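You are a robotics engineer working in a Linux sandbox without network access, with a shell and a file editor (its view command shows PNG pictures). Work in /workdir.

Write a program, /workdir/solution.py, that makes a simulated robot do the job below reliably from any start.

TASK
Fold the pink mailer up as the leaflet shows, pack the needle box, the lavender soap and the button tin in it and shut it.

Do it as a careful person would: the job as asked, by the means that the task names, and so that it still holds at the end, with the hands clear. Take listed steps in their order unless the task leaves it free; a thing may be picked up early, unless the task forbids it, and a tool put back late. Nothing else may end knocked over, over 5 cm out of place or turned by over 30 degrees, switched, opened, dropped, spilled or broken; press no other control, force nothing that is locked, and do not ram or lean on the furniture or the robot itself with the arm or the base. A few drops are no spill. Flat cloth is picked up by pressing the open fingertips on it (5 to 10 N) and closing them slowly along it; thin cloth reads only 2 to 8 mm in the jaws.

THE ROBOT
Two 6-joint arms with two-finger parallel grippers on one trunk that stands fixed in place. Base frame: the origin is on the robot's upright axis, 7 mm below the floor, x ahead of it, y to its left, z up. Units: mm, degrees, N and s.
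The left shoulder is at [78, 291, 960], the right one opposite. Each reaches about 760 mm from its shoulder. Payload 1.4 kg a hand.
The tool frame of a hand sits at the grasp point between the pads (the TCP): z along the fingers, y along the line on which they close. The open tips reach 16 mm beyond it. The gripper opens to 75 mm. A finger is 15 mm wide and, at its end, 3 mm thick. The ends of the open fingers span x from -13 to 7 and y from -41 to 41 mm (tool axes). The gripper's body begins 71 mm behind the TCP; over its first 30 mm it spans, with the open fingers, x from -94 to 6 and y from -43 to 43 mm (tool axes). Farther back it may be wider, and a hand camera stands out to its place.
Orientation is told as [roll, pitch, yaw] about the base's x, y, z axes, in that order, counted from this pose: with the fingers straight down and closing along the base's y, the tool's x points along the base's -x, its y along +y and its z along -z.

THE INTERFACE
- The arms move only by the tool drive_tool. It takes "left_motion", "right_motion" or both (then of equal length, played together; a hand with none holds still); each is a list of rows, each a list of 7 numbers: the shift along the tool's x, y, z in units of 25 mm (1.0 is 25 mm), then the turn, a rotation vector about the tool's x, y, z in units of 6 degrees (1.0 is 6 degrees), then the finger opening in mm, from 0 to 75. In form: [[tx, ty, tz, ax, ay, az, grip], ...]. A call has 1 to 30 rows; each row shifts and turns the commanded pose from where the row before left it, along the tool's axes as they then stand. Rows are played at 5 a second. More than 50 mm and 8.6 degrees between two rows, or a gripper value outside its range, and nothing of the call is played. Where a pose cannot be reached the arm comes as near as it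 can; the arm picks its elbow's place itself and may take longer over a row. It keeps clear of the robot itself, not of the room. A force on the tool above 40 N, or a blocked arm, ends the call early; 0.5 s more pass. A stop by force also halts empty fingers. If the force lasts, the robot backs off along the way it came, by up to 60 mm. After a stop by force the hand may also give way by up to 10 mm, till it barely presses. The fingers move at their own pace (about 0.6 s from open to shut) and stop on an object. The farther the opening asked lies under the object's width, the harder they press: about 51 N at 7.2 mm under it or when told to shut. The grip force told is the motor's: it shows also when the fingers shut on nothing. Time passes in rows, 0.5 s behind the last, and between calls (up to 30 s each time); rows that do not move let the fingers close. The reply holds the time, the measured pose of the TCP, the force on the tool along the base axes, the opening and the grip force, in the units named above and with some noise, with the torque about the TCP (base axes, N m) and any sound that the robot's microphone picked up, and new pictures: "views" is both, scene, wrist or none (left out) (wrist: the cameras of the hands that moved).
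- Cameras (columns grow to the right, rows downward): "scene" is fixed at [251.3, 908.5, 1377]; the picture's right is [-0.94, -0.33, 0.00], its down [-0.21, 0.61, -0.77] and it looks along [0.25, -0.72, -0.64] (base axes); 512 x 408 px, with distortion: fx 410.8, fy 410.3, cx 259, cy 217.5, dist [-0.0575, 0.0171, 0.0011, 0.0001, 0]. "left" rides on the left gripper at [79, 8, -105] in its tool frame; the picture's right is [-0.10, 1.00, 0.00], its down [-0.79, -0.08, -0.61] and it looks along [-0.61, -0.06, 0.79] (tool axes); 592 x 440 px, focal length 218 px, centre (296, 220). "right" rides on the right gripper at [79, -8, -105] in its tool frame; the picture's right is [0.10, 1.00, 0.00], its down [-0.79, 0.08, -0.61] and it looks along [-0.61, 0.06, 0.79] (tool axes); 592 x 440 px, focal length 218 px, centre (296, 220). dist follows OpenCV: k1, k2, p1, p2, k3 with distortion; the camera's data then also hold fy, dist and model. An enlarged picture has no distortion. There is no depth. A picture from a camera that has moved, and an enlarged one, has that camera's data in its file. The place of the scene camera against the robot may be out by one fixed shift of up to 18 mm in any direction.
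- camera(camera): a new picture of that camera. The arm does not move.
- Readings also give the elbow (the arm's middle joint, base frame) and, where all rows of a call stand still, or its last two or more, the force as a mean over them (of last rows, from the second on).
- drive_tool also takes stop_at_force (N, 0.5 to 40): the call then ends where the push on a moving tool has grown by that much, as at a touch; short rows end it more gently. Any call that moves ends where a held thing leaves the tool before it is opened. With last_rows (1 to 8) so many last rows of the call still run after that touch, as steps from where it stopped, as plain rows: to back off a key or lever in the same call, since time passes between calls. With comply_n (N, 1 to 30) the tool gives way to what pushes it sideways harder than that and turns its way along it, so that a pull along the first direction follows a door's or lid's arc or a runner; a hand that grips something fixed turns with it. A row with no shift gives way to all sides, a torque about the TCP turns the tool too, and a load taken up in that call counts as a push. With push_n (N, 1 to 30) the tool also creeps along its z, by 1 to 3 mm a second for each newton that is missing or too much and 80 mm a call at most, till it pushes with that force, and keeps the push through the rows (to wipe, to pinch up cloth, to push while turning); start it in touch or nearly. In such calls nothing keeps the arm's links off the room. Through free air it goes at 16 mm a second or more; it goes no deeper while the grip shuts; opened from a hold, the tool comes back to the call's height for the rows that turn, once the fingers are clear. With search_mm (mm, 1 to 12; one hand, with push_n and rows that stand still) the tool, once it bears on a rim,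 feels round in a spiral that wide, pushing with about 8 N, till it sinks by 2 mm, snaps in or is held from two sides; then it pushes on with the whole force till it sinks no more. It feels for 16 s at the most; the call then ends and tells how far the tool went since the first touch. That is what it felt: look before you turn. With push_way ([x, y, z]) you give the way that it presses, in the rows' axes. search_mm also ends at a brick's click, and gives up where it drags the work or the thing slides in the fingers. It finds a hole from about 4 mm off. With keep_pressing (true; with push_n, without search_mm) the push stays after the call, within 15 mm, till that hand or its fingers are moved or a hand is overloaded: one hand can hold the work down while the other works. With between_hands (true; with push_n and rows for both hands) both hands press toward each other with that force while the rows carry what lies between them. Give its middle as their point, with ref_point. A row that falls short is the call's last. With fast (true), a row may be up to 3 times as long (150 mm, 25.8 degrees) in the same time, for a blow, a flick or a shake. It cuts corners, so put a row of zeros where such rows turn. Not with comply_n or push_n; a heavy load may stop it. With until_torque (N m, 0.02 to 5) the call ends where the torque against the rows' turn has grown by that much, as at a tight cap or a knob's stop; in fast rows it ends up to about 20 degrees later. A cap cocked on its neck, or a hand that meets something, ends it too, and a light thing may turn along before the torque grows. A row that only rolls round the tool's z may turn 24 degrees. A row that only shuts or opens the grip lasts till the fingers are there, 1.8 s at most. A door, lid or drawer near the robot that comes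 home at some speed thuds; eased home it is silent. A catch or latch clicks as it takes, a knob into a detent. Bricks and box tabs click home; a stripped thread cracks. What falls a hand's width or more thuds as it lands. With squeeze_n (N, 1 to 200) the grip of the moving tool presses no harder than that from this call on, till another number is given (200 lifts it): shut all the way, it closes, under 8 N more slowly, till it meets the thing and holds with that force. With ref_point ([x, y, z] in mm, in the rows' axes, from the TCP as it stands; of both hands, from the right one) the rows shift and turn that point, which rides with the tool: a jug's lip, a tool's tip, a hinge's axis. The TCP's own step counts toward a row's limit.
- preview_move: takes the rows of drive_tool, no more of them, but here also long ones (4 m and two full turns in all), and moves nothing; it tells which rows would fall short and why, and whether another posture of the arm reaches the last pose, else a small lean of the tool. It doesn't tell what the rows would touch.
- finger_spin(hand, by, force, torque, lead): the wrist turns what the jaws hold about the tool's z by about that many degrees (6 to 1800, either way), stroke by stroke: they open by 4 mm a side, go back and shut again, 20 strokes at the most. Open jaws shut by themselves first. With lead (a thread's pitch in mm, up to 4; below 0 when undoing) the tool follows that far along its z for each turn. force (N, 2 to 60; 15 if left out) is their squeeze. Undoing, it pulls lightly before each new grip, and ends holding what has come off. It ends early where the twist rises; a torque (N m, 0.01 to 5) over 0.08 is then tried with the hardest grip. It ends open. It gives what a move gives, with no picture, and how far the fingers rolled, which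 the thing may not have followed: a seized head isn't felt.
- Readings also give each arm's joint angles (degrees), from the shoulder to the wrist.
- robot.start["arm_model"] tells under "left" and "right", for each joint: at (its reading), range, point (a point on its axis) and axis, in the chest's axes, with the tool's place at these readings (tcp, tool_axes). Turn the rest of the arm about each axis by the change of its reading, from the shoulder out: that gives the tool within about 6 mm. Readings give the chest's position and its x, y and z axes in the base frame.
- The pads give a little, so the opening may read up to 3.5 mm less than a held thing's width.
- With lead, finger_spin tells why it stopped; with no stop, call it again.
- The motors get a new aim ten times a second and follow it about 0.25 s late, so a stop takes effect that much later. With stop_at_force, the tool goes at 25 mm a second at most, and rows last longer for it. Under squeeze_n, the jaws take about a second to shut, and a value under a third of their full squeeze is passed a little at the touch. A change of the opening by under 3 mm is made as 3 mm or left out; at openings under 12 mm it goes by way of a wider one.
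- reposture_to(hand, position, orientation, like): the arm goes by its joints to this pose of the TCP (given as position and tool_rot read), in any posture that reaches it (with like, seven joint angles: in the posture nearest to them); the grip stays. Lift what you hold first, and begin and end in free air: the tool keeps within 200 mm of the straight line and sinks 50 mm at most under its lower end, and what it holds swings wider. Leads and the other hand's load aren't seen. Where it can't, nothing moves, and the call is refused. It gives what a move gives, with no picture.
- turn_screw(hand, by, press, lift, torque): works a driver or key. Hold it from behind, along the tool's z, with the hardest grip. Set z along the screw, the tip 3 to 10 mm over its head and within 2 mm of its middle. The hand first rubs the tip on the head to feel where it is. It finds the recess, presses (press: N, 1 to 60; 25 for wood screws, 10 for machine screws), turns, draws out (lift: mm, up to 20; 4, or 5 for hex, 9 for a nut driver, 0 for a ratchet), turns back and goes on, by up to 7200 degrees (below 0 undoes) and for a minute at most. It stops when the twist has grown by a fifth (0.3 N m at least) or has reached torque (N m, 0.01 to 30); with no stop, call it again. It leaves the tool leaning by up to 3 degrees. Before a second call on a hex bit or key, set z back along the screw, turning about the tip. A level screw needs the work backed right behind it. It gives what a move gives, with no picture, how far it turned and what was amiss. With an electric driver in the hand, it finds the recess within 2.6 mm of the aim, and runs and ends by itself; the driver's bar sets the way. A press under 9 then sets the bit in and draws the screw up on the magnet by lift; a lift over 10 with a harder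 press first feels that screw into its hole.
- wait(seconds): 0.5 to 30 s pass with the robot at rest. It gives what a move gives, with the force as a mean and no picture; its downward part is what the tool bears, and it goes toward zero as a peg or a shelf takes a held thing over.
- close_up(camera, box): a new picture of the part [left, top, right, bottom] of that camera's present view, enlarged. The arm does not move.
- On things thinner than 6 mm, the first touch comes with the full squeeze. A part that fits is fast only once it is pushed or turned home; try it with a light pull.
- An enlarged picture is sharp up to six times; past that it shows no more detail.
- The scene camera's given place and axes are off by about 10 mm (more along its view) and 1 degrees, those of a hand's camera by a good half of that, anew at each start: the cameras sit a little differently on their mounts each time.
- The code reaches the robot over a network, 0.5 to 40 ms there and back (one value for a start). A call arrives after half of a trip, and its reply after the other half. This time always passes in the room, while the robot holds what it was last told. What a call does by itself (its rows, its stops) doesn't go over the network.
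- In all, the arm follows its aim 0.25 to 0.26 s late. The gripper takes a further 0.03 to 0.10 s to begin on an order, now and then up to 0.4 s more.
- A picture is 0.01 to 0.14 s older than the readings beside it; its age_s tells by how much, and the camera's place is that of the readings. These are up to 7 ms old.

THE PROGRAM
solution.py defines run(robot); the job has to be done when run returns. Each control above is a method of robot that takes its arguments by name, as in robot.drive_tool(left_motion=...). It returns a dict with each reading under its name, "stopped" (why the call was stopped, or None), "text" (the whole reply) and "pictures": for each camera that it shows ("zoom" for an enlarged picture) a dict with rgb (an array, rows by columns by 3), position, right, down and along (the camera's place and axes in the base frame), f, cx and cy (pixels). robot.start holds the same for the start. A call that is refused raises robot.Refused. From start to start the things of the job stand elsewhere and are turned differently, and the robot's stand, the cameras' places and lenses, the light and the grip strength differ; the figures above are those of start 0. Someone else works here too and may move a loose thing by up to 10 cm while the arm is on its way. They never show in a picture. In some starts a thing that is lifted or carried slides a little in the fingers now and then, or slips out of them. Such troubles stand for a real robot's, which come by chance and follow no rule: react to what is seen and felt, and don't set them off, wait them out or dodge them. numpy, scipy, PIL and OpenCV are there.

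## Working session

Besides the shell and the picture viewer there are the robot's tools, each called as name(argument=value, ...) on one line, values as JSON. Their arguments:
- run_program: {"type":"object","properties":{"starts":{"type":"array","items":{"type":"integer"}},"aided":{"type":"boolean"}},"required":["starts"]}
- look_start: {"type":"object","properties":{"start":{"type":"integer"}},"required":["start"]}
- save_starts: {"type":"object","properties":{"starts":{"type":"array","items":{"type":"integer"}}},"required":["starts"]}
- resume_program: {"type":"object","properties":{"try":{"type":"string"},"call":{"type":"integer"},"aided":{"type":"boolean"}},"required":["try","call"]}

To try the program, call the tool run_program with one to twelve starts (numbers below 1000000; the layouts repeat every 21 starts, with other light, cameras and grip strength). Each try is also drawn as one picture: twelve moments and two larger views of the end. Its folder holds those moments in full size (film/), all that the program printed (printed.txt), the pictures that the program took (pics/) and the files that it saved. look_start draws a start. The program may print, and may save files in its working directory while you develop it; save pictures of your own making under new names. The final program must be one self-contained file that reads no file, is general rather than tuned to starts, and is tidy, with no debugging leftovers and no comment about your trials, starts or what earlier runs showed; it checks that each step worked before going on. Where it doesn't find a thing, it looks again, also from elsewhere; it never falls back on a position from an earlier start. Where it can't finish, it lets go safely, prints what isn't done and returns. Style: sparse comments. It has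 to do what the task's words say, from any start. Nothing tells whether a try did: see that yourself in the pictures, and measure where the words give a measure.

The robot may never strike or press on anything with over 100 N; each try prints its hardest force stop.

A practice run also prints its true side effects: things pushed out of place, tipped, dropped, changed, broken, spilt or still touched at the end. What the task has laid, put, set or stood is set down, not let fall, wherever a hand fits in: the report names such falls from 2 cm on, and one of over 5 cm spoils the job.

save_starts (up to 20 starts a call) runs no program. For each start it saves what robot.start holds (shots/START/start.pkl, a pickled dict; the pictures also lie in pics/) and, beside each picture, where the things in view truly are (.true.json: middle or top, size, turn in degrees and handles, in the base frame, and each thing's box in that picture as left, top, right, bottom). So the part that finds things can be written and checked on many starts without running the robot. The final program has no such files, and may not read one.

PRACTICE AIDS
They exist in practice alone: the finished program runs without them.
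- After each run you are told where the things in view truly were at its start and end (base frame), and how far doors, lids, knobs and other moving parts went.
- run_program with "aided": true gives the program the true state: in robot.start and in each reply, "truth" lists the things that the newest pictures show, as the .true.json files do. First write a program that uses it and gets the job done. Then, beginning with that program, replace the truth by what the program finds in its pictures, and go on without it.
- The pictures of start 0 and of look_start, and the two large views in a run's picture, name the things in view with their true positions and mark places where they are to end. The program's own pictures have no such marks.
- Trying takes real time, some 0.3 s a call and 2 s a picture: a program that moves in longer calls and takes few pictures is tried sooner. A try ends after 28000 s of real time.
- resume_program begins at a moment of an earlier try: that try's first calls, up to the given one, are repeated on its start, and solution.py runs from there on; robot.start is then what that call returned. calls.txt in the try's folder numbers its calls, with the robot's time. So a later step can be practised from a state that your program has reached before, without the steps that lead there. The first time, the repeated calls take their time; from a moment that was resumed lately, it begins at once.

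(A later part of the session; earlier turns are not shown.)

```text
truly, at the start (base frame, mm): pink mailer middle [423.0, 362.0, 743.0], turned -53.0 degrees; needle box middle [594.0, -40.0, 757.0], turned -168.0 degrees; pink mailer inside top [426.0, 364.0, 744.0], turned -53.0 degrees; lavender soap middle [608.0, -134.0, 758.0], turned -177.0 degrees; button tin middle [580.0, 54.0, 758.0], turned -172.0 degrees; pink mailer front wall middle [349.0, 306.0, 743.0], turned to 0.0 degrees (shut 90.0, open 0.0); pink mailer right front ear middle [422.0, 211.0, 743.0], turned to -0.0 degrees (shut 90.0, open 0.0); pink mailer left front ear middle [277.0, 402.0, 743.0], turned to -0.0 degrees (shut 90.0, open 0.0); pink mailer right outer wall middle [504.0, 254.0, 743.0], turned to -0.0 degrees (shut 90.0, open 0.0); pink mailer right wall top middle [528.0, 222.0, 743.0], turned to 0.0 degrees (shut 90.0, open 0.0); pink mailer right inner wall middle [552.0, 191.0, 743.0], turned to 0.0 degrees (shut 90.0, open 0.0); pink mailer left outer wall middle [341.0, 469.0, 743.0], turned to -0.0 degrees (shut 90.0, open 0.0); pink mailer back wall middle [497.0, 418.0, 743.0], turned to -0.0 degrees (shut 90.0, open 0.0); pink mailer right back ear middle [568.0, 321.0, 743.0], turned to 0.0 degrees (shut 90.0, open 0.0); pink mailer left wall top middle [317.0, 501.0, 743.0], turned to 0.0 degrees (shut 90.0, open 0.0); pink mailer left back ear middle [423.0, 513.0, 743.0], turned to 0.0 degrees (shut 90.0, open 0.0)
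truly, at the end (base frame, mm): pink mailer middle [395.0, 17.0, 743.0], turned -85.0 degrees; needle box middle [594.0, -41.0, 757.0], turned -168.0 degrees; pink mailer inside top [399.0, 18.0, 744.0], turned -85.0 degrees; lavender soap middle [608.0, -135.0, 758.0], turned -177.0 degrees; button tin middle [580.0, 53.0, 758.0], turned -172.0 degrees; pink mailer left inner wall middle [375.0, 231.0, 743.0], turned to -0.0 degrees (shut 90.0, open 0.0); pink mailer left wall top middle [379.0, 192.0, 743.0], turned to 0.1 degrees (shut 90.0, open 0.0); pink mailer left lid wing middle [473.0, 139.0, 861.0], turned to 0.8 degrees (shut 90.0, open 0.0); pink mailer left outer wall middle [382.0, 152.0, 743.0], turned to -0.0 degrees (shut 90.0, open 0.0); pink mailer left front ear middle [353.0, 113.0, 779.0], turned to 81.6 degrees (shut 90.0, open 0.0); pink mailer left back ear middle [419.0, 120.0, 779.0], turned to 78.9 degrees (shut 90.0, open 0.0); pink mailer right lid wing middle [494.0, -88.0, 861.0], turned to 0.0 degrees (shut 90.0, open 0.0); pink mailer right wall top middle [403.0, -77.0, 816.0], turned to 89.9 degrees (shut 90.0, open 0.0); pink mailer right front ear middle [371.0, -80.0, 779.0], turned to 89.5 degrees (shut 90.0, open 0.0); pink mailer right outer wall middle [404.0, -81.0, 779.0], turned to 89.6 degrees (shut 90.0, open 0.0); pink mailer right inner wall middle [403.0, -74.0, 780.0], turned to 89.5 degrees (shut 90.0, open 0.0)
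truly, parts that move: pink mailer front wall turns from 90 (shut) to 0 (open) degrees: 0 at the start, 0 to 148.1 on the way, 88 at the end; pink mailer right front ear turns from 90 (shut) to 0 (open) degrees: -0 at the start, -31 to 144.3 on the way, 89.5 at the end; pink mailer left front ear turns from 90 (shut) to 0 (open) degrees: -0 at the start, -31 to 145.5 on the way, 81.6 at the end; pink mailer right outer wall turns from 90 (shut) to 0 (open) degrees: -0 at the start, -0 to 91.8 on the way, 89.6 at the end; pink mailer right wall top turns from 90 (shut) to 0 (open) degrees: 0 at the start, 0 to 90.1 on the way, 89.9 at the end; pink mailer right inner wall turns from 90 (shut) to 0 (open) degrees: 0 at the start, 0 to 128.6 on the way, 89.5 at the end; pink mailer left outer wall turns from 90 (shut) to 0 (open) degrees: -0 at the start, -0 to 9.3 on the way, -0 at the end; pink mailer back wall turns from 90 (shut) to 0 (open) degrees: -0 at the start, -1.6 to 145.9 on the way, 87.6 at the end
Stopped: start_side keeps failing. Not done: folding the mailer up, packing the needle box, packing the lavender soap, packing the button tin, shutting the mailer
DONE

start 7: the program ran to its end; ended at 1551 s after 640 calls; force stops 0; side effects: none; picture: runs/116_start7/film.png
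truly, at the start (base frame, mm): pink mailer middle [356.0, 199.0, 740.0], turned -69.0 degrees; needle box middle [564.0, -96.0, 754.0], turned -50.0 degrees; pink mailer inside top [360.0, 201.0, 741.0], turned -69.0 degrees; lavender soap middle [641.0, -39.0, 755.0], turned -59.0 degrees; button tin middle [488.0, -152.0, 755.0], turned -54.0 degrees; pink mailer front wall middle [269.0, 166.0, 740.0], turned to 0.0 degrees (shut 90.0, open 0.0); pink mailer right front ear middle [313.0, 54.0, 740.0], turned to -0.0 degrees (shut 90.0, open 0.0); pink mailer right outer wall middle [404.0, 73.0, 740.0], turned to -0.0 degrees (shut 90.0, open 0.0); pink mailer left front ear middle [227.0, 278.0, 740.0], turned to -0.0 degrees (shut 90.0, open 0.0); pink mailer right wall top middle [419.0, 36.0, 740.0], turned to 0.0 degrees (shut 90.0, open 0.0); pink mailer back wall middle [443.0, 233.0, 740.0], turned to -0.0 degrees (shut 90.0, open 0.0); pink mailer left outer wall middle [307.0, 325.0, 740.0], turned to -0.0 degrees (shut 90.0, open 0.0); pink mailer right back ear middle [484.0, 120.0, 740.0], turned to 0.0 degrees (shut 90.0, open 0.0); pink mailer right inner wall middle [433.0, -1.0, 740.0], turned to 0.0 degrees (shut 90.0, open 0.0); pink mailer left wall top middle [293.0, 362.0, 740.0], turned to 0.0 degrees (shut 90.0, open 0.0); pink mailer left back ear middle [398.0, 344.0, 740.0], turned to 0.0 degrees (shut 90.0, open 0.0)
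truly, at the end (base frame, mm): pink mailer middle [377.0, 156.0, 740.0], turned -82.0 degrees; needle box middle [375.0, 213.0, 749.0], turned -171.0 degrees; pink mailer inside top [381.0, 156.0, 741.0], turned -82.0 degrees; lavender soap middle [641.0, -39.0, 755.0], turned -59.0 degrees; button tin middle [488.0, -152.0, 755.0], turned -54.0 degrees; pink mailer left lid wing middle [444.0, 281.0, 860.0], turned to 0.6 degrees (shut 90.0, open 0.0); pink mailer left wall top middle [363.0, 250.0, 813.0], turned to 91.5 degrees (shut 90.0, open 0.0); pink mailer left outer wall middle [363.0, 253.0, 777.0], turned to 89.6 degrees (shut 90.0, open 0.0); pink mailer tuck flap middle [502.0, 174.0, 937.0], turned to 5.3 degrees (shut 90.0, open 0.0); pink mailer lid middle [461.0, 168.0, 860.0], turned to -29.5 degrees (shut 90.0, open 0.0); pink mailer back wall middle [433.0, 164.0, 776.0], turned to 89.2 degrees (shut 90.0, open 0.0); pink mailer front wall middle [321.0, 147.0, 776.0], turned to 89.3 degrees (shut 90.0, open 0.0); pink mailer right wall top middle [391.0, 62.0, 813.0], turned to 93.7 degrees (shut 90.0, open 0.0); pink mailer right lid wing middle [477.0, 55.0, 860.0], turned to 0.3 degrees (shut 90.0, open 0.0); pink mailer right inner wall middle [390.0, 65.0, 776.0], turned to 85.7 degrees (shut 90.0, open 0.0); pink mailer right outer wall middle [391.0, 58.0, 777.0], turned to 89.6 degrees (shut 90.0, open 0.0)
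truly, parts that move: pink mailer front wall turns from 90 (shut) to 0 (open) degrees: 0 at the start, 0 to 154.5 on the way, 89.3 at the end; pink mailer right front ear turns from 90 (shut) to 0 (open) degrees: -0 at the start, -54.3 to 144.4 on the way, 89.5 at the end; pink mailer right outer wall turns from 90 (shut) to 0 (open) degrees: -0 at the start, -0 to 91.9 on the way, 89.6 at the end; pink mailer left front ear turns from 90 (shut) to 0 (open) degrees: -0 at the start, -55.6 to 145.1 on the way, 89.5 at the end; pink mailer right wall top turns from 90 (shut) to 0 (open) degrees: 0 at the start, -0.1 to 94.9 on the way, 93.7 at the end; pink mailer back wall turns from 90 (shut) to 0 (open) degrees: -0 at the start, -1 to 142.2 on the way, 89.2 at the end; pink mailer left outer wall turns from 90 (shut) to 0 (open) degrees: -0 at the start, -0 to 90.3 on the way, 89.6 at the end; pink mailer right back ear turns from 90 (shut) to 0 (open) degrees: 0 at the start, -15.7 to 145.8 on the way, 89.5 at the end
Stopped: pack keeps failing. Not done: packing the lavender soap, packing the button tin, shutting the mailer
DONE

start 9: the program ran to its end; ended at 1824 s after 769 calls; force stops 0; side effects: none; picture: runs/116_start9/film.png
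truly, at the start (base frame, mm): pink mailer middle [438.0, -27.0, 732.0], turned -31.0 degrees; needle box middle [362.0, -337.0, 746.0], turned 101.0 degrees; pink mailer inside top [440.0, -24.0, 733.0], turned -31.0 degrees; lavender soap middle [268.0, -349.0, 747.0], turned 92.0 degrees; button tin middle [457.0, -325.0, 747.0], turned 97.0 degrees; narrow cream board middle [362.0, -337.0, 734.0], turned 97.0 degrees; pink mailer left front ear middle [287.0, -43.0, 732.0], turned to -0.0 degrees (shut 90.0, open 0.0); pink mailer left wall top middle [288.0, 64.0, 732.0], turned to 0.0 degrees (shut 90.0, open 0.0); pink mailer left outer wall middle [322.0, 43.0, 732.0], turned to -0.0 degrees (shut 90.0, open 0.0); pink mailer left inner wall middle [255.0, 84.0, 732.0], turned to 0.0 degrees (shut 90.0, open 0.0); pink mailer front wall middle [389.0, -107.0, 732.0], turned to 0.0 degrees (shut 90.0, open 0.0); pink mailer left back ear middle [383.0, 113.0, 732.0], turned to 0.0 degrees (shut 90.0, open 0.0); pink mailer right front ear middle [493.0, -168.0, 732.0], turned to -0.0 degrees (shut 90.0, open 0.0); pink mailer back wall middle [486.0, 52.0, 732.0], turned to -0.0 degrees (shut 90.0, open 0.0); pink mailer left lid wing middle [436.0, 189.0, 732.0], turned to 0.0 degrees (shut 90.0, open 0.0); pink mailer right outer wall middle [553.0, -98.0, 732.0], turned to -0.0 degrees (shut 90.0, open 0.0)
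truly, at the end (base frame, mm): pink mailer middle [423.0, -17.0, 732.0], turned -69.0 degrees; narrow cream board middle [363.0, -337.0, 734.0], turned 97.0 degrees; pink mailer right wall top middle [457.0, -106.0, 805.0], turned to 93.1 degrees (shut 90.0, open 0.0); pink mailer right front ear middle [427.0, -117.0, 767.0], turned to 89.5 degrees (shut 90.0, open 0.0); pink mailer right outer wall middle [458.0, -109.0, 769.0], turned to 89.6 degrees (shut 90.0, open 0.0); pink mailer right inner wall middle [455.0, -103.0, 769.0], turned to 86.4 degrees (shut 90.0, open 0.0); pink mailer right lid wing middle [454.0, -95.0, 776.0], turned to 96.4 degrees (shut 90.0, open 0.0); pink mailer left wall top middle [390.0, 72.0, 805.0], turned to 91.1 degrees (shut 90.0, open 0.0); pink mailer left outer wall middle [389.0, 75.0, 769.0], turned to 89.6 degrees (shut 90.0, open 0.0); pink mailer left back ear middle [418.0, 83.0, 766.0], turned to 89.5 degrees (shut 90.0, open 0.0); pink mailer left lid wing middle [395.0, 64.0, 775.0], turned to 91.5 degrees (shut 90.0, open 0.0); pink mailer front wall middle [370.0, -37.0, 768.0], turned to 89.4 degrees (shut 90.0, open 0.0); pink mailer tuck flap middle [373.0, -36.0, 767.0], turned to 88.2 degrees (shut 90.0, open 0.0); pink mailer lid middle [423.0, -17.0, 802.0], turned to 91.4 degrees (shut 90.0, open 0.0)
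truly, parts that move: pink mailer left front ear turns from 90 (shut) to 0 (open) degrees: -0 at the start, -63.5 to 144.9 on the way, 89.5 at the end; pink mailer left wall top turns from 90 (shut) to 0 (open) degrees: 0 at the start, 0 to 94.2 on the way, 91.1 at the end; pink mailer left outer wall turns from 90 (shut) to 0 (open) degrees: -0 at the start, -0.1 to 90.3 on the way, 89.6 at the end; pink mailer left inner wall turns from 90 (shut) to 0 (open) degrees: 0 at the start, 0 to 125.6 on the way, 88.3 at the end; pink mailer front wall turns from 90 (shut) to 0 (open) degrees: 0 at the start, 0 to 157 on the way, 89.4 at the end; pink mailer left back ear turns from 90 (shut) to 0 (open) degrees: 0 at the start, -21.5 to 145.3 on the way, 89.5 at the end; pink mailer right front ear turns from 90 (shut) to 0 (open) degrees: -0 at the start, -63.5 to 144.5 on the way, 89.5 at the end; pink mailer back wall turns from 90 (shut) to 0 (open) degrees: -0 at the start, -0.4 to 144.6 on the way, 91 at the end
The mailer is folded, packed and shut.
DONE

start 10: the program ran to its end; ended at 2067 s after 888 calls; force stops 0; side effects: none; picture: runs/116_start10/film.png
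truly, at the start (base frame, mm): pink mailer middle [462.0, 71.0, 737.0], turned -97.0 degrees; needle box middle [512.0, -295.0, 752.0], turned -106.0 degrees; pink mailer inside top [465.0, 70.0, 739.0], turned -97.0 degrees; lavender soap middle [601.0, -326.0, 752.0], turned -115.0 degrees; button tin middle [422.0, -263.0, 752.0], turned -110.0 degrees; pink mailer right front ear middle [355.0, -37.0, 737.0], turned to -0.0 degrees (shut 90.0, open 0.0); pink mailer front wall middle [370.0, 83.0, 737.0], turned to 0.0 degrees (shut 90.0, open 0.0); pink mailer right inner wall middle [434.0, -142.0, 737.0], turned to 0.0 degrees (shut 90.0, open 0.0); pink mailer right wall top middle [439.0, -103.0, 737.0], turned to 0.0 degrees (shut 90.0, open 0.0); narrow cream board middle [512.0, -295.0, 740.0], turned -110.0 degrees; pink mailer right outer wall middle [444.0, -63.0, 737.0], turned to -0.0 degrees (shut 90.0, open 0.0); pink mailer left front ear middle [386.0, 202.0, 737.0], turned to -0.0 degrees (shut 90.0, open 0.0); pink mailer left outer wall middle [479.0, 204.0, 737.0], turned to -0.0 degrees (shut 90.0, open 0.0); pink mailer right back ear middle [537.0, -60.0, 737.0], turned to 0.0 degrees (shut 90.0, open 0.0); pink mailer back wall middle [554.0, 59.0, 737.0], turned to -0.0 degrees (shut 90.0, open 0.0); pink mailer left wall top middle [484.0, 244.0, 737.0], turned to 0.0 degrees (shut 90.0, open 0.0)
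truly, at the end (base frame, mm): pink mailer middle [426.0, -24.0, 737.0], turned -75.0 degrees; lavender soap middle [438.0, -75.0, 747.0], turned -165.0 degrees; narrow cream board middle [512.0, -295.0, 740.0], turned -109.0 degrees; pink mailer right wall top middle [450.0, -116.0, 810.0], turned to 93.0 degrees (shut 90.0, open 0.0); pink mailer right front ear middle [420.0, -124.0, 773.0], turned to 89.5 degrees (shut 90.0, open 0.0); pink mailer right outer wall middle [451.0, -120.0, 774.0], turned to 89.6 degrees (shut 90.0, open 0.0); pink mailer right lid wing middle [445.0, -102.0, 792.0], turned to 105.1 degrees (shut 90.0, open 0.0); pink mailer right inner wall middle [449.0, -113.0, 774.0], turned to 86.4 degrees (shut 90.0, open 0.0); pink mailer left wall top middle [402.0, 68.0, 810.0], turned to 90.9 degrees (shut 90.0, open 0.0); pink mailer left outer wall middle [401.0, 71.0, 774.0], turned to 89.6 degrees (shut 90.0, open 0.0); pink mailer left lid wing middle [403.0, 57.0, 791.0], turned to 96.3 degrees (shut 90.0, open 0.0); pink mailer tuck flap middle [375.0, -38.0, 793.0], turned to 96.8 degrees (shut 90.0, open 0.0); pink mailer left back ear middle [432.0, 76.0, 772.0], turned to 89.5 degrees (shut 90.0, open 0.0); pink mailer front wall middle [371.0, -39.0, 774.0], turned to 89.5 degrees (shut 90.0, open 0.0); pink mailer lid middle [428.0, -24.0, 818.0], turned to 81.7 degrees (shut 90.0, open 0.0)
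truly, parts that move: pink mailer right front ear turns from 90 (shut) to 0 (open) degrees: -0 at the start, -32.7 to 144.6 on the way, 89.5 at the end; pink mailer front wall turns from 90 (shut) to 0 (open) degrees: 0 at the start, 0 to 148.6 on the way, 89.5 at the end; pink mailer right inner wall turns from 90 (shut) to 0 (open) degrees: 0 at the start, 0 to 131.9 on the way, 86.4 at the end; pink mailer right wall top turns from 90 (shut) to 0 (open) degrees: 0 at the start, -1 to 94.5 on the way, 93 at the end; pink mailer right outer wall turns from 90 (shut) to 0 (open) degrees: -0 at the start, -0 to 90.3 on the way, 89.6 at the end; pink mailer left front ear turns from 90 (shut) to 0 (open) degrees: -0 at the start, -32.7 to 144 on the way, 89.5 at the end; pink mailer left outer wall turns from 90 (shut) to 0 (open) degrees: -0 at the start, -0 to 90.3 on the way, 89.6 at the end; pink mailer right back ear turns from 90 (shut) to 0 (open) degrees: 0 at the start, -15.5 to 145.3 on the way, 90 at the end
Stopped: press_lid keeps failing. Not done: shutting the mailer
DONE

start 11: the program ran to its end; ended at 1907 s after 800 calls; force stops 0; side effects: none; picture: runs/116_start11/film.png
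truly, at the start (base frame, mm): pink mailer middle [363.0, 178.0, 736.0], turned -151.0 degrees; needle box middle [429.0, -196.0, 750.0], turned 81.0 degrees; pink mailer inside top [365.0, 174.0, 737.0], turned -151.0 degrees; lavender soap middle [336.0, -175.0, 751.0], turned 72.0 degrees; button tin middle [521.0, -217.0, 751.0], turned 77.0 degrees; pink mailer right outer wall middle [245.0, 112.0, 736.0], turned to -0.0 degrees (shut 90.0, open 0.0); pink mailer right back ear middle [302.0, 39.0, 736.0], turned to 0.0 degrees (shut 90.0, open 0.0); narrow cream board middle [429.0, -196.0, 738.0], turned 77.0 degrees; pink mailer right wall top middle [210.0, 93.0, 736.0], turned to -0.0 degrees (shut 90.0, open 0.0); pink mailer back wall middle [408.0, 96.0, 736.0], turned to -0.0 degrees (shut 90.0, open 0.0); pink mailer right lid wing middle [352.0, -39.0, 736.0], turned to 0.0 degrees (shut 90.0, open 0.0); pink mailer right front ear middle [213.0, 200.0, 736.0], turned to -0.0 degrees (shut 90.0, open 0.0); pink mailer right inner wall middle [176.0, 74.0, 736.0], turned to -0.0 degrees (shut 90.0, open 0.0); pink mailer front wall middle [318.0, 259.0, 736.0], turned to 0.0 degrees (shut 90.0, open 0.0); pink mailer tuck flap middle [495.0, -61.0, 736.0], turned to -0.0 degrees (shut 90.0, open 0.0); pink mailer lid middle [452.0, 16.0, 736.0], turned to -0.0 degrees (shut 90.0, open 0.0)
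truly, at the end (base frame, mm): pink mailer middle [356.0, 27.0, 736.0], turned -70.0 degrees; narrow cream board middle [429.0, -196.0, 738.0], turned 77.0 degrees; pink mailer left wall top middle [323.0, 117.0, 809.0], turned to 91.0 degrees (shut 90.0, open 0.0); pink mailer left outer wall middle [322.0, 120.0, 773.0], turned to 89.6 degrees (shut 90.0, open 0.0); pink mailer left lid wing middle [329.0, 107.0, 780.0], turned to 96.6 degrees (shut 90.0, open 0.0); pink mailer right wall top middle [388.0, -62.0, 809.0], turned to 92.0 degrees (shut 90.0, open 0.0); pink mailer right outer wall middle [389.0, -65.0, 773.0], turned to 89.6 degrees (shut 90.0, open 0.0); pink mailer right inner wall middle [387.0, -58.0, 773.0], turned to 87.5 degrees (shut 90.0, open 0.0); pink mailer lid middle [356.0, 28.0, 807.0], turned to 91.4 degrees (shut 90.0, open 0.0); pink mailer back wall middle [408.0, 47.0, 773.0], turned to 91.0 degrees (shut 90.0, open 0.0)
truly, parts that move: pink mailer right outer wall turns from 90 (shut) to 0 (open) degrees: -0 at the start, -0.6 to 91.8 on the way, 89.6 at the end; pink mailer right back ear turns from 90 (shut) to 0 (open) degrees: 0 at the start, -20.6 to 145.4 on the way, 90 at the end; pink mailer right wall top turns from 90 (shut) to 0 (open) degrees: -0 at the start, -8.3 to 94.1 on the way, 92 at the end; pink mailer back wall turns from 90 (shut) to 0 (open) degrees: -0 at the start, -0.9 to 144.2 on the way, 91 at the end; pink mailer right lid wing turns from 90 (shut) to 0 (open) degrees: 0 at the start, -1.2 to 172 on the way, 96.5 at the end; pink mailer right front ear turns from 90 (shut) to 0 (open) degrees: -0 at the start, -68.2 to 143.9 on the way, 89.5 at the end; pink mailer right inner wall turns from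 90 (shut) to 0 (open) degrees: -0 at the start, -1.2 to 128.2 on the way, 87.5 at the end; pink mailer front wall turns from 90 (shut) to 0 (open) degrees: 0 at the start, 0 to 158.4 on the way, 89.3 at the end
The mailer is folded, packed and shut.
DONE

start 12: the program ran to its end; ended at 1749 s after 735 calls; force stops 0; side effects: none; picture: runs/116_start12/film.png
truly, at the start (base frame, mm): pink mailer middle [401.0, 77.0, 746.0], turned -139.0 degrees; needle box middle [497.0, -351.0, 761.0], turned 1.0 degrees; pink mailer inside top [403.0, 74.0, 748.0], turned -139.0 degrees; lavender soap middle [502.0, -256.0, 761.0], turned -8.0 degrees; button tin middle [492.0, -446.0, 761.0], turned -3.0 degrees; pink mailer right front ear middle [250.0, 68.0, 746.0], turned to -0.0 degrees (shut 90.0, open 0.0); pink mailer right outer wall middle [298.0, -11.0, 746.0], turned to -0.0 degrees (shut 90.0, open 0.0); pink mailer right wall top middle [268.0, -37.0, 746.0], turned to 0.0 degrees (shut 90.0, open 0.0); pink mailer right inner wall middle [238.0, -62.0, 746.0], turned to 0.0 degrees (shut 90.0, open 0.0); pink mailer front wall middle [340.0, 148.0, 746.0], turned to 0.0 degrees (shut 90.0, open 0.0); pink mailer right back ear middle [369.0, -70.0, 746.0], turned to 0.0 degrees (shut 90.0, open 0.0); pink mailer back wall middle [461.0, 7.0, 746.0], turned to -0.0 degrees (shut 90.0, open 0.0); pink mailer right lid wing middle [434.0, -137.0, 746.0], turned to 0.0 degrees (shut 90.0, open 0.0); pink mailer left front ear middle [432.0, 225.0, 746.0], turned to -0.0 degrees (shut 90.0, open 0.0); pink mailer left outer wall middle [503.0, 165.0, 746.0], turned to -0.0 degrees (shut 90.0, open 0.0); narrow cream board middle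 [497.0, -351.0, 749.0], turned -3.0 degrees
truly, at the end (base frame, mm): pink mailer middle [479.0, -4.0, 746.0], turned -70.0 degrees; narrow cream board middle [497.0, -351.0, 749.0], turned -3.0 degrees; pink mailer left wall top middle [446.0, 85.0, 819.0], turned to 91.4 degrees (shut 90.0, open 0.0); pink mailer right front ear middle [482.0, -105.0, 782.0], turned to 89.5 degrees (shut 90.0, open 0.0); pink mailer right wall top middle [511.0, -94.0, 819.0], turned to 93.7 degrees (shut 90.0, open 0.0); pink mailer left outer wall middle [445.0, 88.0, 783.0], turned to 89.6 degrees (shut 90.0, open 0.0); pink mailer right outer wall middle [513.0, -97.0, 783.0], turned to 89.6 degrees (shut 90.0, open 0.0); pink mailer left lid wing middle [452.0, 75.0, 790.0], turned to 96.6 degrees (shut 90.0, open 0.0); pink mailer right inner wall middle [510.0, -90.0, 783.0], turned to 85.7 degrees (shut 90.0, open 0.0); pink mailer right lid wing middle [509.0, -83.0, 790.0], turned to 96.4 degrees (shut 90.0, open 0.0)
truly, parts that move: pink mailer right front ear turns from 90 (shut) to 0 (open) degrees: -0 at the start, -55.5 to 145.3 on the way, 89.5 at the end; pink mailer right outer wall turns from 90 (shut) to 0 (open) degrees: -0 at the start, -0 to 91.4 on the way, 89.6 at the end; pink mailer right wall top turns from 90 (shut) to 0 (open) degrees: 0 at the start, 0 to 94.9 on the way, 93.7 at the end; pink mailer right inner wall turns from 90 (shut) to 0 (open) degrees: 0 at the start, 0 to 131.6 on the way, 85.7 at the end; pink mailer front wall turns from 90 (shut) to 0 (open) degrees: 0 at the start, 0 to 154.4 on the way, 89.3 at the end; pink mailer right back ear turns from 90 (shut) to 0 (open) degrees: 0 at the start, -16.6 to 144.2 on the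 way, 89.5 at the end; pink mailer back wall turns from 90 (shut) to 0 (open) degrees: -0 at the start, -1.3 to 142.8 on the way, 91 at the end; pink mailer right lid wing turns from 90 (shut) to 0 (open) degrees: 0 at the start, -0.7 to 172 on the way, 96.4 at the end
The mailer is folded, packed and shut.
DONE

start 14: the program ran to its end; ended at 566 s after 207 calls; force stops 0; side effects: none; picture: runs/116_start14/film.png
truly, at the start (base frame, mm): pink mailer middle [331.0, 326.0, 745.0], turned -72.0 degrees; needle box middle [515.0, -26.0, 760.0], turned -94.0 degrees; pink mailer inside top [334.0, 328.0, 747.0], turned -72.0 degrees; lavender soap middle [609.0, -39.0, 760.0], turned -103.0 degrees; button tin middle [421.0, -12.0, 760.0], turned -98.0 degrees; pink mailer front wall middle [243.0, 297.0, 745.0], turned to 0.0 degrees (shut 90.0, open 0.0); pink mailer right front ear middle [281.0, 184.0, 745.0], turned to -0.0 degrees (shut 90.0, open 0.0); pink mailer right outer wall middle [373.0, 198.0, 745.0], turned to -0.0 degrees (shut 90.0, open 0.0); pink mailer right wall top middle [385.0, 160.0, 745.0], turned to 0.0 degrees (shut 90.0, open 0.0); pink mailer back wall middle [419.0, 355.0, 745.0], turned to -0.0 degrees (shut 90.0, open 0.0); pink mailer left front ear middle [206.0, 412.0, 745.0], turned to -0.0 degrees (shut 90.0, open 0.0); pink mailer right back ear middle [455.0, 241.0, 745.0], turned to 0.0 degrees (shut 90.0, open 0.0); pink mailer left outer wall middle [289.0, 455.0, 745.0], turned to -0.0 degrees (shut 90.0, open 0.0); pink mailer right inner wall middle [397.0, 123.0, 745.0], turned to 0.0 degrees (shut 90.0, open 0.0); pink mailer left back ear middle [380.0, 469.0, 745.0], turned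 to 0.0 degrees (shut 90.0, open 0.0); pink mailer left wall top middle [276.0, 492.0, 745.0], turned to 0.0 degrees (shut 90.0, open 0.0)
truly, at the end (base frame, mm): pink mailer middle [272.0, 271.0, 751.0], turned -35.0 degrees; needle box middle [515.0, -26.0, 760.0], turned -94.0 degrees; pink mailer inside top [274.0, 274.0, 752.0], turned -35.0 degrees; lavender soap middle [609.0, -39.0, 760.0], turned -103.0 degrees; button tin middle [421.0, -12.0, 760.0], turned -98.0 degrees; pink mailer lid middle [376.0, 421.0, 759.0], turned to 14.9 degrees (shut 90.0, open 0.0); pink mailer tuck flap middle [424.0, 490.0, 782.0], turned to 0.8 degrees (shut 90.0, open 0.0); pink mailer left lid wing middle [282.0, 485.0, 759.0], turned to 0.0 degrees (shut 90.0, open 0.0); pink mailer back wall middle [325.0, 347.0, 745.0], turned to 6.1 degrees (shut 90.0, open 0.0); pink mailer right lid wing middle [469.0, 355.0, 759.0], turned to -0.0 degrees (shut 90.0, open 0.0); pink mailer left back ear middle [225.0, 414.0, 745.0], turned to -0.0 degrees (shut 90.0, open 0.0); pink mailer right back ear middle [423.0, 277.0, 745.0], turned to -0.1 degrees (shut 90.0, open 0.0); pink mailer left outer wall middle [161.0, 348.0, 752.0], turned to 0.3 degrees (shut 90.0, open 0.0); pink mailer left wall top middle [128.0, 370.0, 752.0], turned to -0.3 degrees (shut 90.0, open 0.0); pink mailer right outer wall middle [383.0, 194.0, 752.0], turned to 0.3 degrees (shut 90.0, open 0.0); pink mailer front wall middle [220.0, 196.0, 766.0], turned to 7.5 degrees (shut 90.0, open 0.0)
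truly, parts that move: pink mailer front wall turns from 90 (shut) to 0 (open) degrees: 0 at the start, 0 to 33.3 on the way, 7.5 at the end; pink mailer right front ear turns from 90 (shut) to 0 (open) degrees: -0 at the start, -0 to -0 on the way, 0 at the end; pink mailer right outer wall turns from 90 (shut) to 0 (open) degrees: -0 at the start, -0 to 0.4 on the way, 0.3 at the end; pink mailer right wall top turns from 90 (shut) to 0 (open) degrees: 0 at the start, 0 to 0 on the way, 0 at the end; pink mailer back wall turns from 90 (shut) to 0 (open) degrees: -0 at the start, -0.1 to 22.1 on the way, 6.1 at the end; pink mailer left front ear turns from 90 (shut) to 0 (open) degrees: -0 at the start, -0 to -0 on the way, 0 at the end; pink mailer right back ear turns from 90 (shut) to 0 (open) degrees: 0 at the start, -0.1 to 0 on the way, -0.1 at the end; pink mailer left outer wall turns from 90 (shut) to 0 (open) degrees: -0 at the start, -0 to 0.4 on the way, 0.3 at the end
Stopped: fold_front keeps failing. Not done: folding the mailer up, packing the needle box, packing the lavender soap, packing the button tin, shutting the mailer
DONE

start 16: the program ran to its end; ended at 1740 s after 756 calls; force stops 0; side effects: none; picture: runs/116_start16/film.png
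truly, at the start (base frame, mm): pink mailer middle [457.0, 249.0, 733.0], turned 156.0 degrees; needle box middle [520.0, -233.0, 747.0], turned 21.0 degrees; pink mailer inside top [455.0, 245.0, 734.0], turned 156.0 degrees; lavender soap middle [492.0, -142.0, 748.0], turned 12.0 degrees; button tin middle [547.0, -325.0, 748.0], turned 17.0 degrees; pink mailer back wall middle [419.0, 164.0, 733.0], turned to -0.0 degrees (shut 90.0, open 0.0); pink mailer right back ear middle [310.0, 215.0, 733.0], turned to 0.0 degrees (shut 90.0, open 0.0); pink mailer lid middle [381.0, 81.0, 733.0], turned to -0.0 degrees (shut 90.0, open 0.0); pink mailer right lid wing middle [277.0, 128.0, 733.0], turned to 0.0 degrees (shut 90.0, open 0.0); pink mailer right outer wall middle [334.0, 304.0, 733.0], turned to -0.0 degrees (shut 90.0, open 0.0); pink mailer tuck flap middle [346.0, 1.0, 733.0], turned to -0.0 degrees (shut 90.0, open 0.0); pink mailer left back ear middle [529.0, 116.0, 733.0], turned to 0.0 degrees (shut 90.0, open 0.0); pink mailer left lid wing middle [486.0, 34.0, 733.0], turned to 0.0 degrees (shut 90.0, open 0.0); pink mailer right wall top middle [297.0, 320.0, 733.0], turned to 0.0 degrees (shut 90.0, open 0.0); pink mailer right inner wall middle [262.0, 337.0, 733.0], turned to 0.0 degrees (shut 90.0, open 0.0); pink mailer front wall middle [495.0, 334.0, 733.0], turned to 0.0 degrees (shut 90.0, open 0.0)
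truly, at the end (base frame, mm): pink mailer middle [397.0, 100.0, 733.0], turned -75.0 degrees; pink mailer left wall top middle [372.0, 192.0, 806.0], turned to 90.9 degrees (shut 90.0, open 0.0); pink mailer left outer wall middle [371.0, 195.0, 770.0], turned to 89.6 degrees (shut 90.0, open 0.0); pink mailer left lid wing middle [376.0, 184.0, 777.0], turned to 89.4 degrees (shut 90.0, open 0.0); pink mailer left inner wall middle [373.0, 188.0, 770.0], turned to 88.5 degrees (shut 90.0, open 0.0); narrow cream board middle [520.0, -233.0, 735.0], turned 17.0 degrees; pink mailer lid middle [397.0, 100.0, 804.0], turned to 91.4 degrees (shut 90.0, open 0.0); pink mailer back wall middle [450.0, 114.0, 770.0], turned to 91.0 degrees (shut 90.0, open 0.0); pink mailer tuck flap middle [344.0, 86.0, 768.0], turned to 88.3 degrees (shut 90.0, open 0.0); pink mailer front wall middle [342.0, 85.0, 769.0], turned to 89.3 degrees (shut 90.0, open 0.0)
truly, parts that move: pink mailer back wall turns from 90 (shut) to 0 (open) degrees: -0 at the start, -0.7 to 145.8 on the way, 91 at the end; pink mailer right back ear turns from 90 (shut) to 0 (open) degrees: 0 at the start, -24.9 to 145.8 on the way, 89.7 at the end; pink mailer lid turns from 90 (shut) to 0 (open) degrees: -0 at the start, -82.8 to 106.4 on the way, 91.4 at the end; pink mailer right lid wing turns from 90 (shut) to 0 (open) degrees: 0 at the start, -1.2 to 172 on the way, 96.5 at the end; pink mailer right outer wall turns from 90 (shut) to 0 (open) degrees: -0 at the start, -0.1 to 90.6 on the way, 89.6 at the end; pink mailer tuck flap turns from 90 (shut) to 0 (open) degrees: -0 at the start, -0 to 119.1 on the way, 88.3 at the end; pink mailer left back ear turns from 90 (shut) to 0 (open) degrees: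 0 at the start, -24.9 to 138.2 on the way, 89.5 at the end; pink mailer left lid wing turns from 90 (shut) to 0 (open) degrees: 0 at the start, -1.3 to 172 on the way, 89.4 at the end
The mailer is folded, packed and shut.
DONE

start 20: the program ran to its end; ended at 2008 s after 850 calls; force stops 0; side effects: none; picture: runs/116_start20/film.png
truly, at the start (base frame, mm): pink mailer middle [463.0, 57.0, 738.0], turned -96.0 degrees; needle box middle [541.0, -369.0, 753.0], turned 62.0 degrees; pink mailer inside top [467.0, 57.0, 740.0], turned -96.0 degrees; lavender soap middle [461.0, -319.0, 753.0], turned 53.0 degrees; button tin middle [622.0, -420.0, 753.0], turned 58.0 degrees; pink mailer right front ear middle [359.0, -52.0, 738.0], turned to -0.0 degrees (shut 90.0, open 0.0); pink mailer front wall middle [371.0, 67.0, 738.0], turned to 0.0 degrees (shut 90.0, open 0.0); pink mailer right outer wall middle [448.0, -77.0, 738.0], turned to -0.0 degrees (shut 90.0, open 0.0); narrow cream board middle [541.0, -369.0, 741.0], turned 58.0 degrees; pink mailer left front ear middle [386.0, 187.0, 738.0], turned to -0.0 degrees (shut 90.0, open 0.0); pink mailer right inner wall middle [439.0, -156.0, 738.0], turned to 0.0 degrees (shut 90.0, open 0.0); pink mailer right wall top middle [444.0, -117.0, 738.0], turned to 0.0 degrees (shut 90.0, open 0.0); pink mailer left outer wall middle [478.0, 191.0, 738.0], turned to -0.0 degrees (shut 90.0, open 0.0); pink mailer right back ear middle [541.0, -73.0, 738.0], turned to 0.0 degrees (shut 90.0, open 0.0); pink mailer back wall middle [556.0, 47.0, 738.0], turned to -0.0 degrees (shut 90.0, open 0.0); pink mailer left wall top middle [483.0, 231.0, 738.0], turned to 0.0 degrees (shut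 90.0, open 0.0)
truly, at the end (base frame, mm): pink mailer middle [400.0, 125.0, 738.0], turned -76.0 degrees; pink mailer left wall top middle [378.0, 217.0, 811.0], turned to 90.9 degrees (shut 90.0, open 0.0); pink mailer left outer wall middle [377.0, 220.0, 775.0], turned to 89.6 degrees (shut 90.0, open 0.0); pink mailer left lid wing middle [380.0, 202.0, 792.0], turned to 106.0 degrees (shut 90.0, open 0.0); narrow cream board middle [542.0, -369.0, 741.0], turned 58.0 degrees; pink mailer lid middle [401.0, 125.0, 818.0], turned to 82.4 degrees (shut 90.0, open 0.0); pink mailer tuck flap middle [348.0, 112.0, 791.0], turned to 96.5 degrees (shut 90.0, open 0.0); pink mailer back wall middle [455.0, 138.0, 775.0], turned to 90.7 degrees (shut 90.0, open 0.0); pink mailer front wall middle [345.0, 111.0, 775.0], turned to 89.4 degrees (shut 90.0, open 0.0); pink mailer right wall top middle [423.0, 32.0, 812.0], turned to 90.0 degrees (shut 90.0, open 0.0)
truly, parts that move: pink mailer right front ear turns from 90 (shut) to 0 (open) degrees: -0 at the start, -34.1 to 144.6 on the way, 90 at the end; pink mailer front wall turns from 90 (shut) to 0 (open) degrees: 0 at the start, 0 to 148.9 on the way, 89.4 at the end; pink mailer right outer wall turns from 90 (shut) to 0 (open) degrees: -0 at the start, -0 to 91.4 on the way, 89.6 at the end; pink mailer left front ear turns from 90 (shut) to 0 (open) degrees: -0 at the start, -34.1 to 145 on the way, 89.5 at the end; pink mailer right inner wall turns from 90 (shut) to 0 (open) degrees: 0 at the start, 0 to 127.2 on the way, 89.5 at the end; pink mailer right wall top turns from 90 (shut) to 0 (open) degrees: 0 at the start, -2 to 94.2 on the way, 90 at the end; pink mailer left outer wall turns from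 90 (shut) to 0 (open) degrees: -0 at the start, -0.1 to 90.3 on the way, 89.6 at the end; pink mailer right back ear turns from 90 (shut) to 0 (open) degrees: 0 at the start, -12.2 to 143.2 on the way, 90 at the end
Stopped: press_lid keeps failing. Not done: shutting the mailer
DONE
```

```bash
cd /workdir; cat lg.sh; for s in 0 1 3 6 7 9 10 11 12 16 20; do echo "$s: hard $(grep -c '\.hard' runs/116_start$s/log.txt) asks $(grep -c ' \.a[0-9]' runs/116_start$s/log.txt) w: $(grep '\.hard' runs/116_start$s/log.txt | grep -o 'w[0-9.]*' | tr '\n' ' ') steps $(grep -o '^>> [a-z_]* [a-z-]* *[-0-9]*' runs/116_start$s/log.txt | sed 's/plan.*//;s/>> //' | sed 's/ *$//' | uniq -c | awk '$1>1{$1=$1"x";printf "%s; ",$0}') shifts $(grep -c '   shift' runs/116_start$s/log.txt) $(grep TROUBLE runs/116_start$s/log.txt | sed 's/.*TROUBLE//' | cut -c1-50 | sort | uniq -c | tr -s ' \n' ' ') wrong $(grep -c WRONG runs/116_start$s/log.txt)"; done
```

```text
#!/bin/bash
# compact log
for d in runs/$1_start${2:-*}; do echo "--- $d"; grep -v "^   seen\|== state" $d/log.txt | tr '\n' '|' | sed 's/|>>/\n>>/g; s/  */ /g; s/\. / /g; s/\.\]/]/g; s/\[ /[/g; s/best pose/B/g; s/shift/S/g; s/ left/ l/g; s/ right/ r/g; s/; the commanded pose is now the measured one//g; s/, 7[345][0-9]\]/]/g; s/| /|/g'; echo; done
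0: hard 2 asks 5 w: w9.3 w9.5  steps 2x fold_ear back 1;  shifts 12  1 row 9 (row 9: the arm would meet the other arm; s  wrong 2
1: hard 2 asks 7 w: w9.9 w9.6  steps 2x fold_ear back 1;  shifts 11  wrong 0
3: hard 2 asks 7 w: w9.6 w8.7  steps 2x fold_ear back 1; 2x pack needle;  shifts 9  3 a hand finds no free way 1 row 13 (row 13: the arm would meet the other arm; 1 the needle box is not seen in the mailer  wrong 0
6: hard 1 asks 1 w: w9.5  steps 4x start_side -1;  shifts 8  wrong 0
7: hard 2 asks 7 w: w9.6 w9.6  steps 2x start_front; 4x pack lavender;  shifts 8  4 the hand does not reach the lavender soap  wrong 0
9: hard 2 asks 2 w: w9.8 w9.6  steps 2x fold_ear front 1; 2x start_wing -1; 2x press_lid;  shifts 4  1 row 1 (row 1: the arm can't take that pose from t 2 row 10 (row 10: the arm would meet the other arm;  wrong 3
10: hard 2 asks 4 w: w9.9 w9.5  steps 2x fold_ear front 1; 2x fold_ear back 1; 2x start_side -1; 2x pack needle; 4x press_lid;  shifts 11  1 row 1 (row 1: the arm can't take that pose from t 1 the needle box is not seen in the mailer 1 the right hand does not reach [ 642. -148. 739.]  wrong 1
11: hard 2 asks 2 w: w9.4 w9.8  steps 2x start_front; 2x fold_ear back 1; 2x fold_ear front -1;  shifts 9  1 row 1 (row 1: the arm can't take that pose from t  wrong 0
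12: hard 2 asks 4 w: w9.8 w9.8  steps  shifts 5  1 row 9 (row 9: the arm would meet the other arm; s  wrong 1
16: hard 2 asks 5 w: w9.5 w9.8  steps 2x start_wing -1;  shifts 8  1 row 11 (row 11: the arm would meet the other arm; 1 row 8 (row 8: the arm would meet the other arm; s  wrong 1
20: hard 2 asks 7 w: w9.3 w9.9  steps 2x pack needle; 4x press_lid;  shifts 10  1 the needle box is not in the fingers 1 the right hand does not reach [561. 35. 742.]  wrong 0
```

```bash
cd /workdir && cat > lg.sh <<'EOF'
#!/bin/bash
# compact log: lg.sh RUN [start] [from-pattern]
for d in runs/$1_start${2:-*}; do echo "--- $d"; grep -v "^   seen\|== state\|^[0-9]* [.g]\|heard: click" $d/log.txt | sed 's/[0-9]* [.g][a-z0-9.]* [lr] -\?[0-9]*,.*//' | tr '\n' '|' | sed 's/|>>/\n>>/g; s/  */ /g; s/\. / /g; s/\.\]/]/g; s/\[ /[/g; s/best pose/B/g; s/shift/S/g; s/ left/ l/g; s/ right/ r/g; s/; the commanded pose is now the measured one//g; s/, 7[345][0-9]\]/]/g; s/| /|/g' | sed -n "/${3:-.}/,\$p"; echo; done
EOF
./lg.sh 116 0 'pack' | cut -c1-600; ./lg.sh 116 3 'pack' | cut -c1-700
```

```text
--- runs/116_start0
>> pack needle box plan 14 r off [4 5 -2] -2 held [9 3 -7] above [7 -2 -7] slip [-2 -0 -5] drift [-2 1 0] put [-54 -1 10] 2 0 == 552 [413, 61] y-89 
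>> pack lavender soap plan 4 r off [6 8 -2] -1 held [10 2 -4] above [10 3 -5] slip [1 -4 -2] drift [1 4 0] put [51 2 10] 0 0 TROUBLE row 9 (row 9: the arm would meet the other arm; short by 16.0 mm and 3.0 degrees)|== 590 [413, 60] y-89 ~ tuck=13(5)
>> pack button tin B None 11 29|plan 17 r off [5 1 3] 30 held [-2 -2 -6] above [-4 1 -5] slip [-9 0 2] drift [-5 -3 0] put [-3 -1 10] -47 0 == 624 [410, 60] y-90 
>> fold_tuck plan 19 r == 643 [410, 60] y-89 lid=-26 tuck=57 t-=93
>> start_wing 1 B [425 65 -105] 9 1|S [425 65 -105] 1 l|== 653 [423, 58] y-105 i-=86|plan 9 r == 673 [422, 55] y-105 w+=50
>> fold_wing 1 plan 14 r == 688 [421, 52] y-106 lid=-28 t-=91 i-=89 w+=97
>> start_wing -1 B [425 65 -70] 14 1|S [425 65 -70] 1 l|== 697 [425, 60] y-70 |plan 14 l == 717 [423, 62] y-69 w-=50
>> fold_wing -1 B [470 35 -65] 28 8|S [470 35 -65] 1 l|== 727 [469, 26] y-66 |plan 21 l == 745 [471, 23] y-65 lid=-30 w-=96 t+=91 i+=88
>> raise_lid plan 36 l plan 11 l == 761 lid=3
>> tuck_in plan 37 l |== 794 lid=91 tuck=89 ~ tuck=110(89)|WRONG|plan 1 l |== 807 ~ lid=86(91) tuck=121(88)|WRONG
>> press_lid plan 1 l == 817 ~ w+=91(96)|The mailer is folded, packed and shut.|DONE|
--- runs/116_start3
>> pack needle box plan 4 r off [2 -1 2] -3 held [-0 9 5] above [12 2 -0] slip [-3 3 -5] drift [2 6 0] put [-58 8 9] 2 0 TROUBLE the needle box is not seen in the mailer|== 529 [404, 127] y-88 
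>> pack needle box == 539 
>> pack lavender soap B [395 35 -90] 4 1|S [395 35 -90] 1 l|== 556 [402, 38] y-89 |plan 4 r off [10 1 -2] -2 held [6 13 -3] above [11 6 -10] slip [1 -5 -4] drift [4 2 0] put [52 1 10] -2 0 TROUBLE row 13 (row 13: the arm would meet the other arm; short by 15.0 mm and 4.0 degrees)|== 589 
>> pack button tin B None 12 29|plan 18 r off [-2 -4 1] 15 held [5 1 -7] above [-0 1 -7] slip [-2 -0 0] drift [-3 -3 0] put [0 0 10] 47 0 == 621 ~ tuck=9(4)
>> fold_tuck B [470 140 -105] 20 11|S [470 140 -105] 1 l|== 633 [475, 140] y-104 t+=93|B [425 140 -95] 21 7|S [425 140 -95] 1 l|== 643 [431, 141] y-94 |plan 21 r == 664 [431, 141] y-93 tuck=60 t-=93
>> start_wing 1 plan 12 r == 685 [429, 139] y-94 w+=51
>> fold_wing 1 plan 14 r == 702 [429, 136] y-94 t-=92 w+=96
>> start_wing -1 B [425 35 -70] 15 1|S [425 35 -70] 7 l|TROUBLE a hand finds no free way|TROUBLE a hand finds no free way|TROUBLE a hand finds no free way|Stopped: a hand finds no free way Not done: shutting the mailer|DONE|
```

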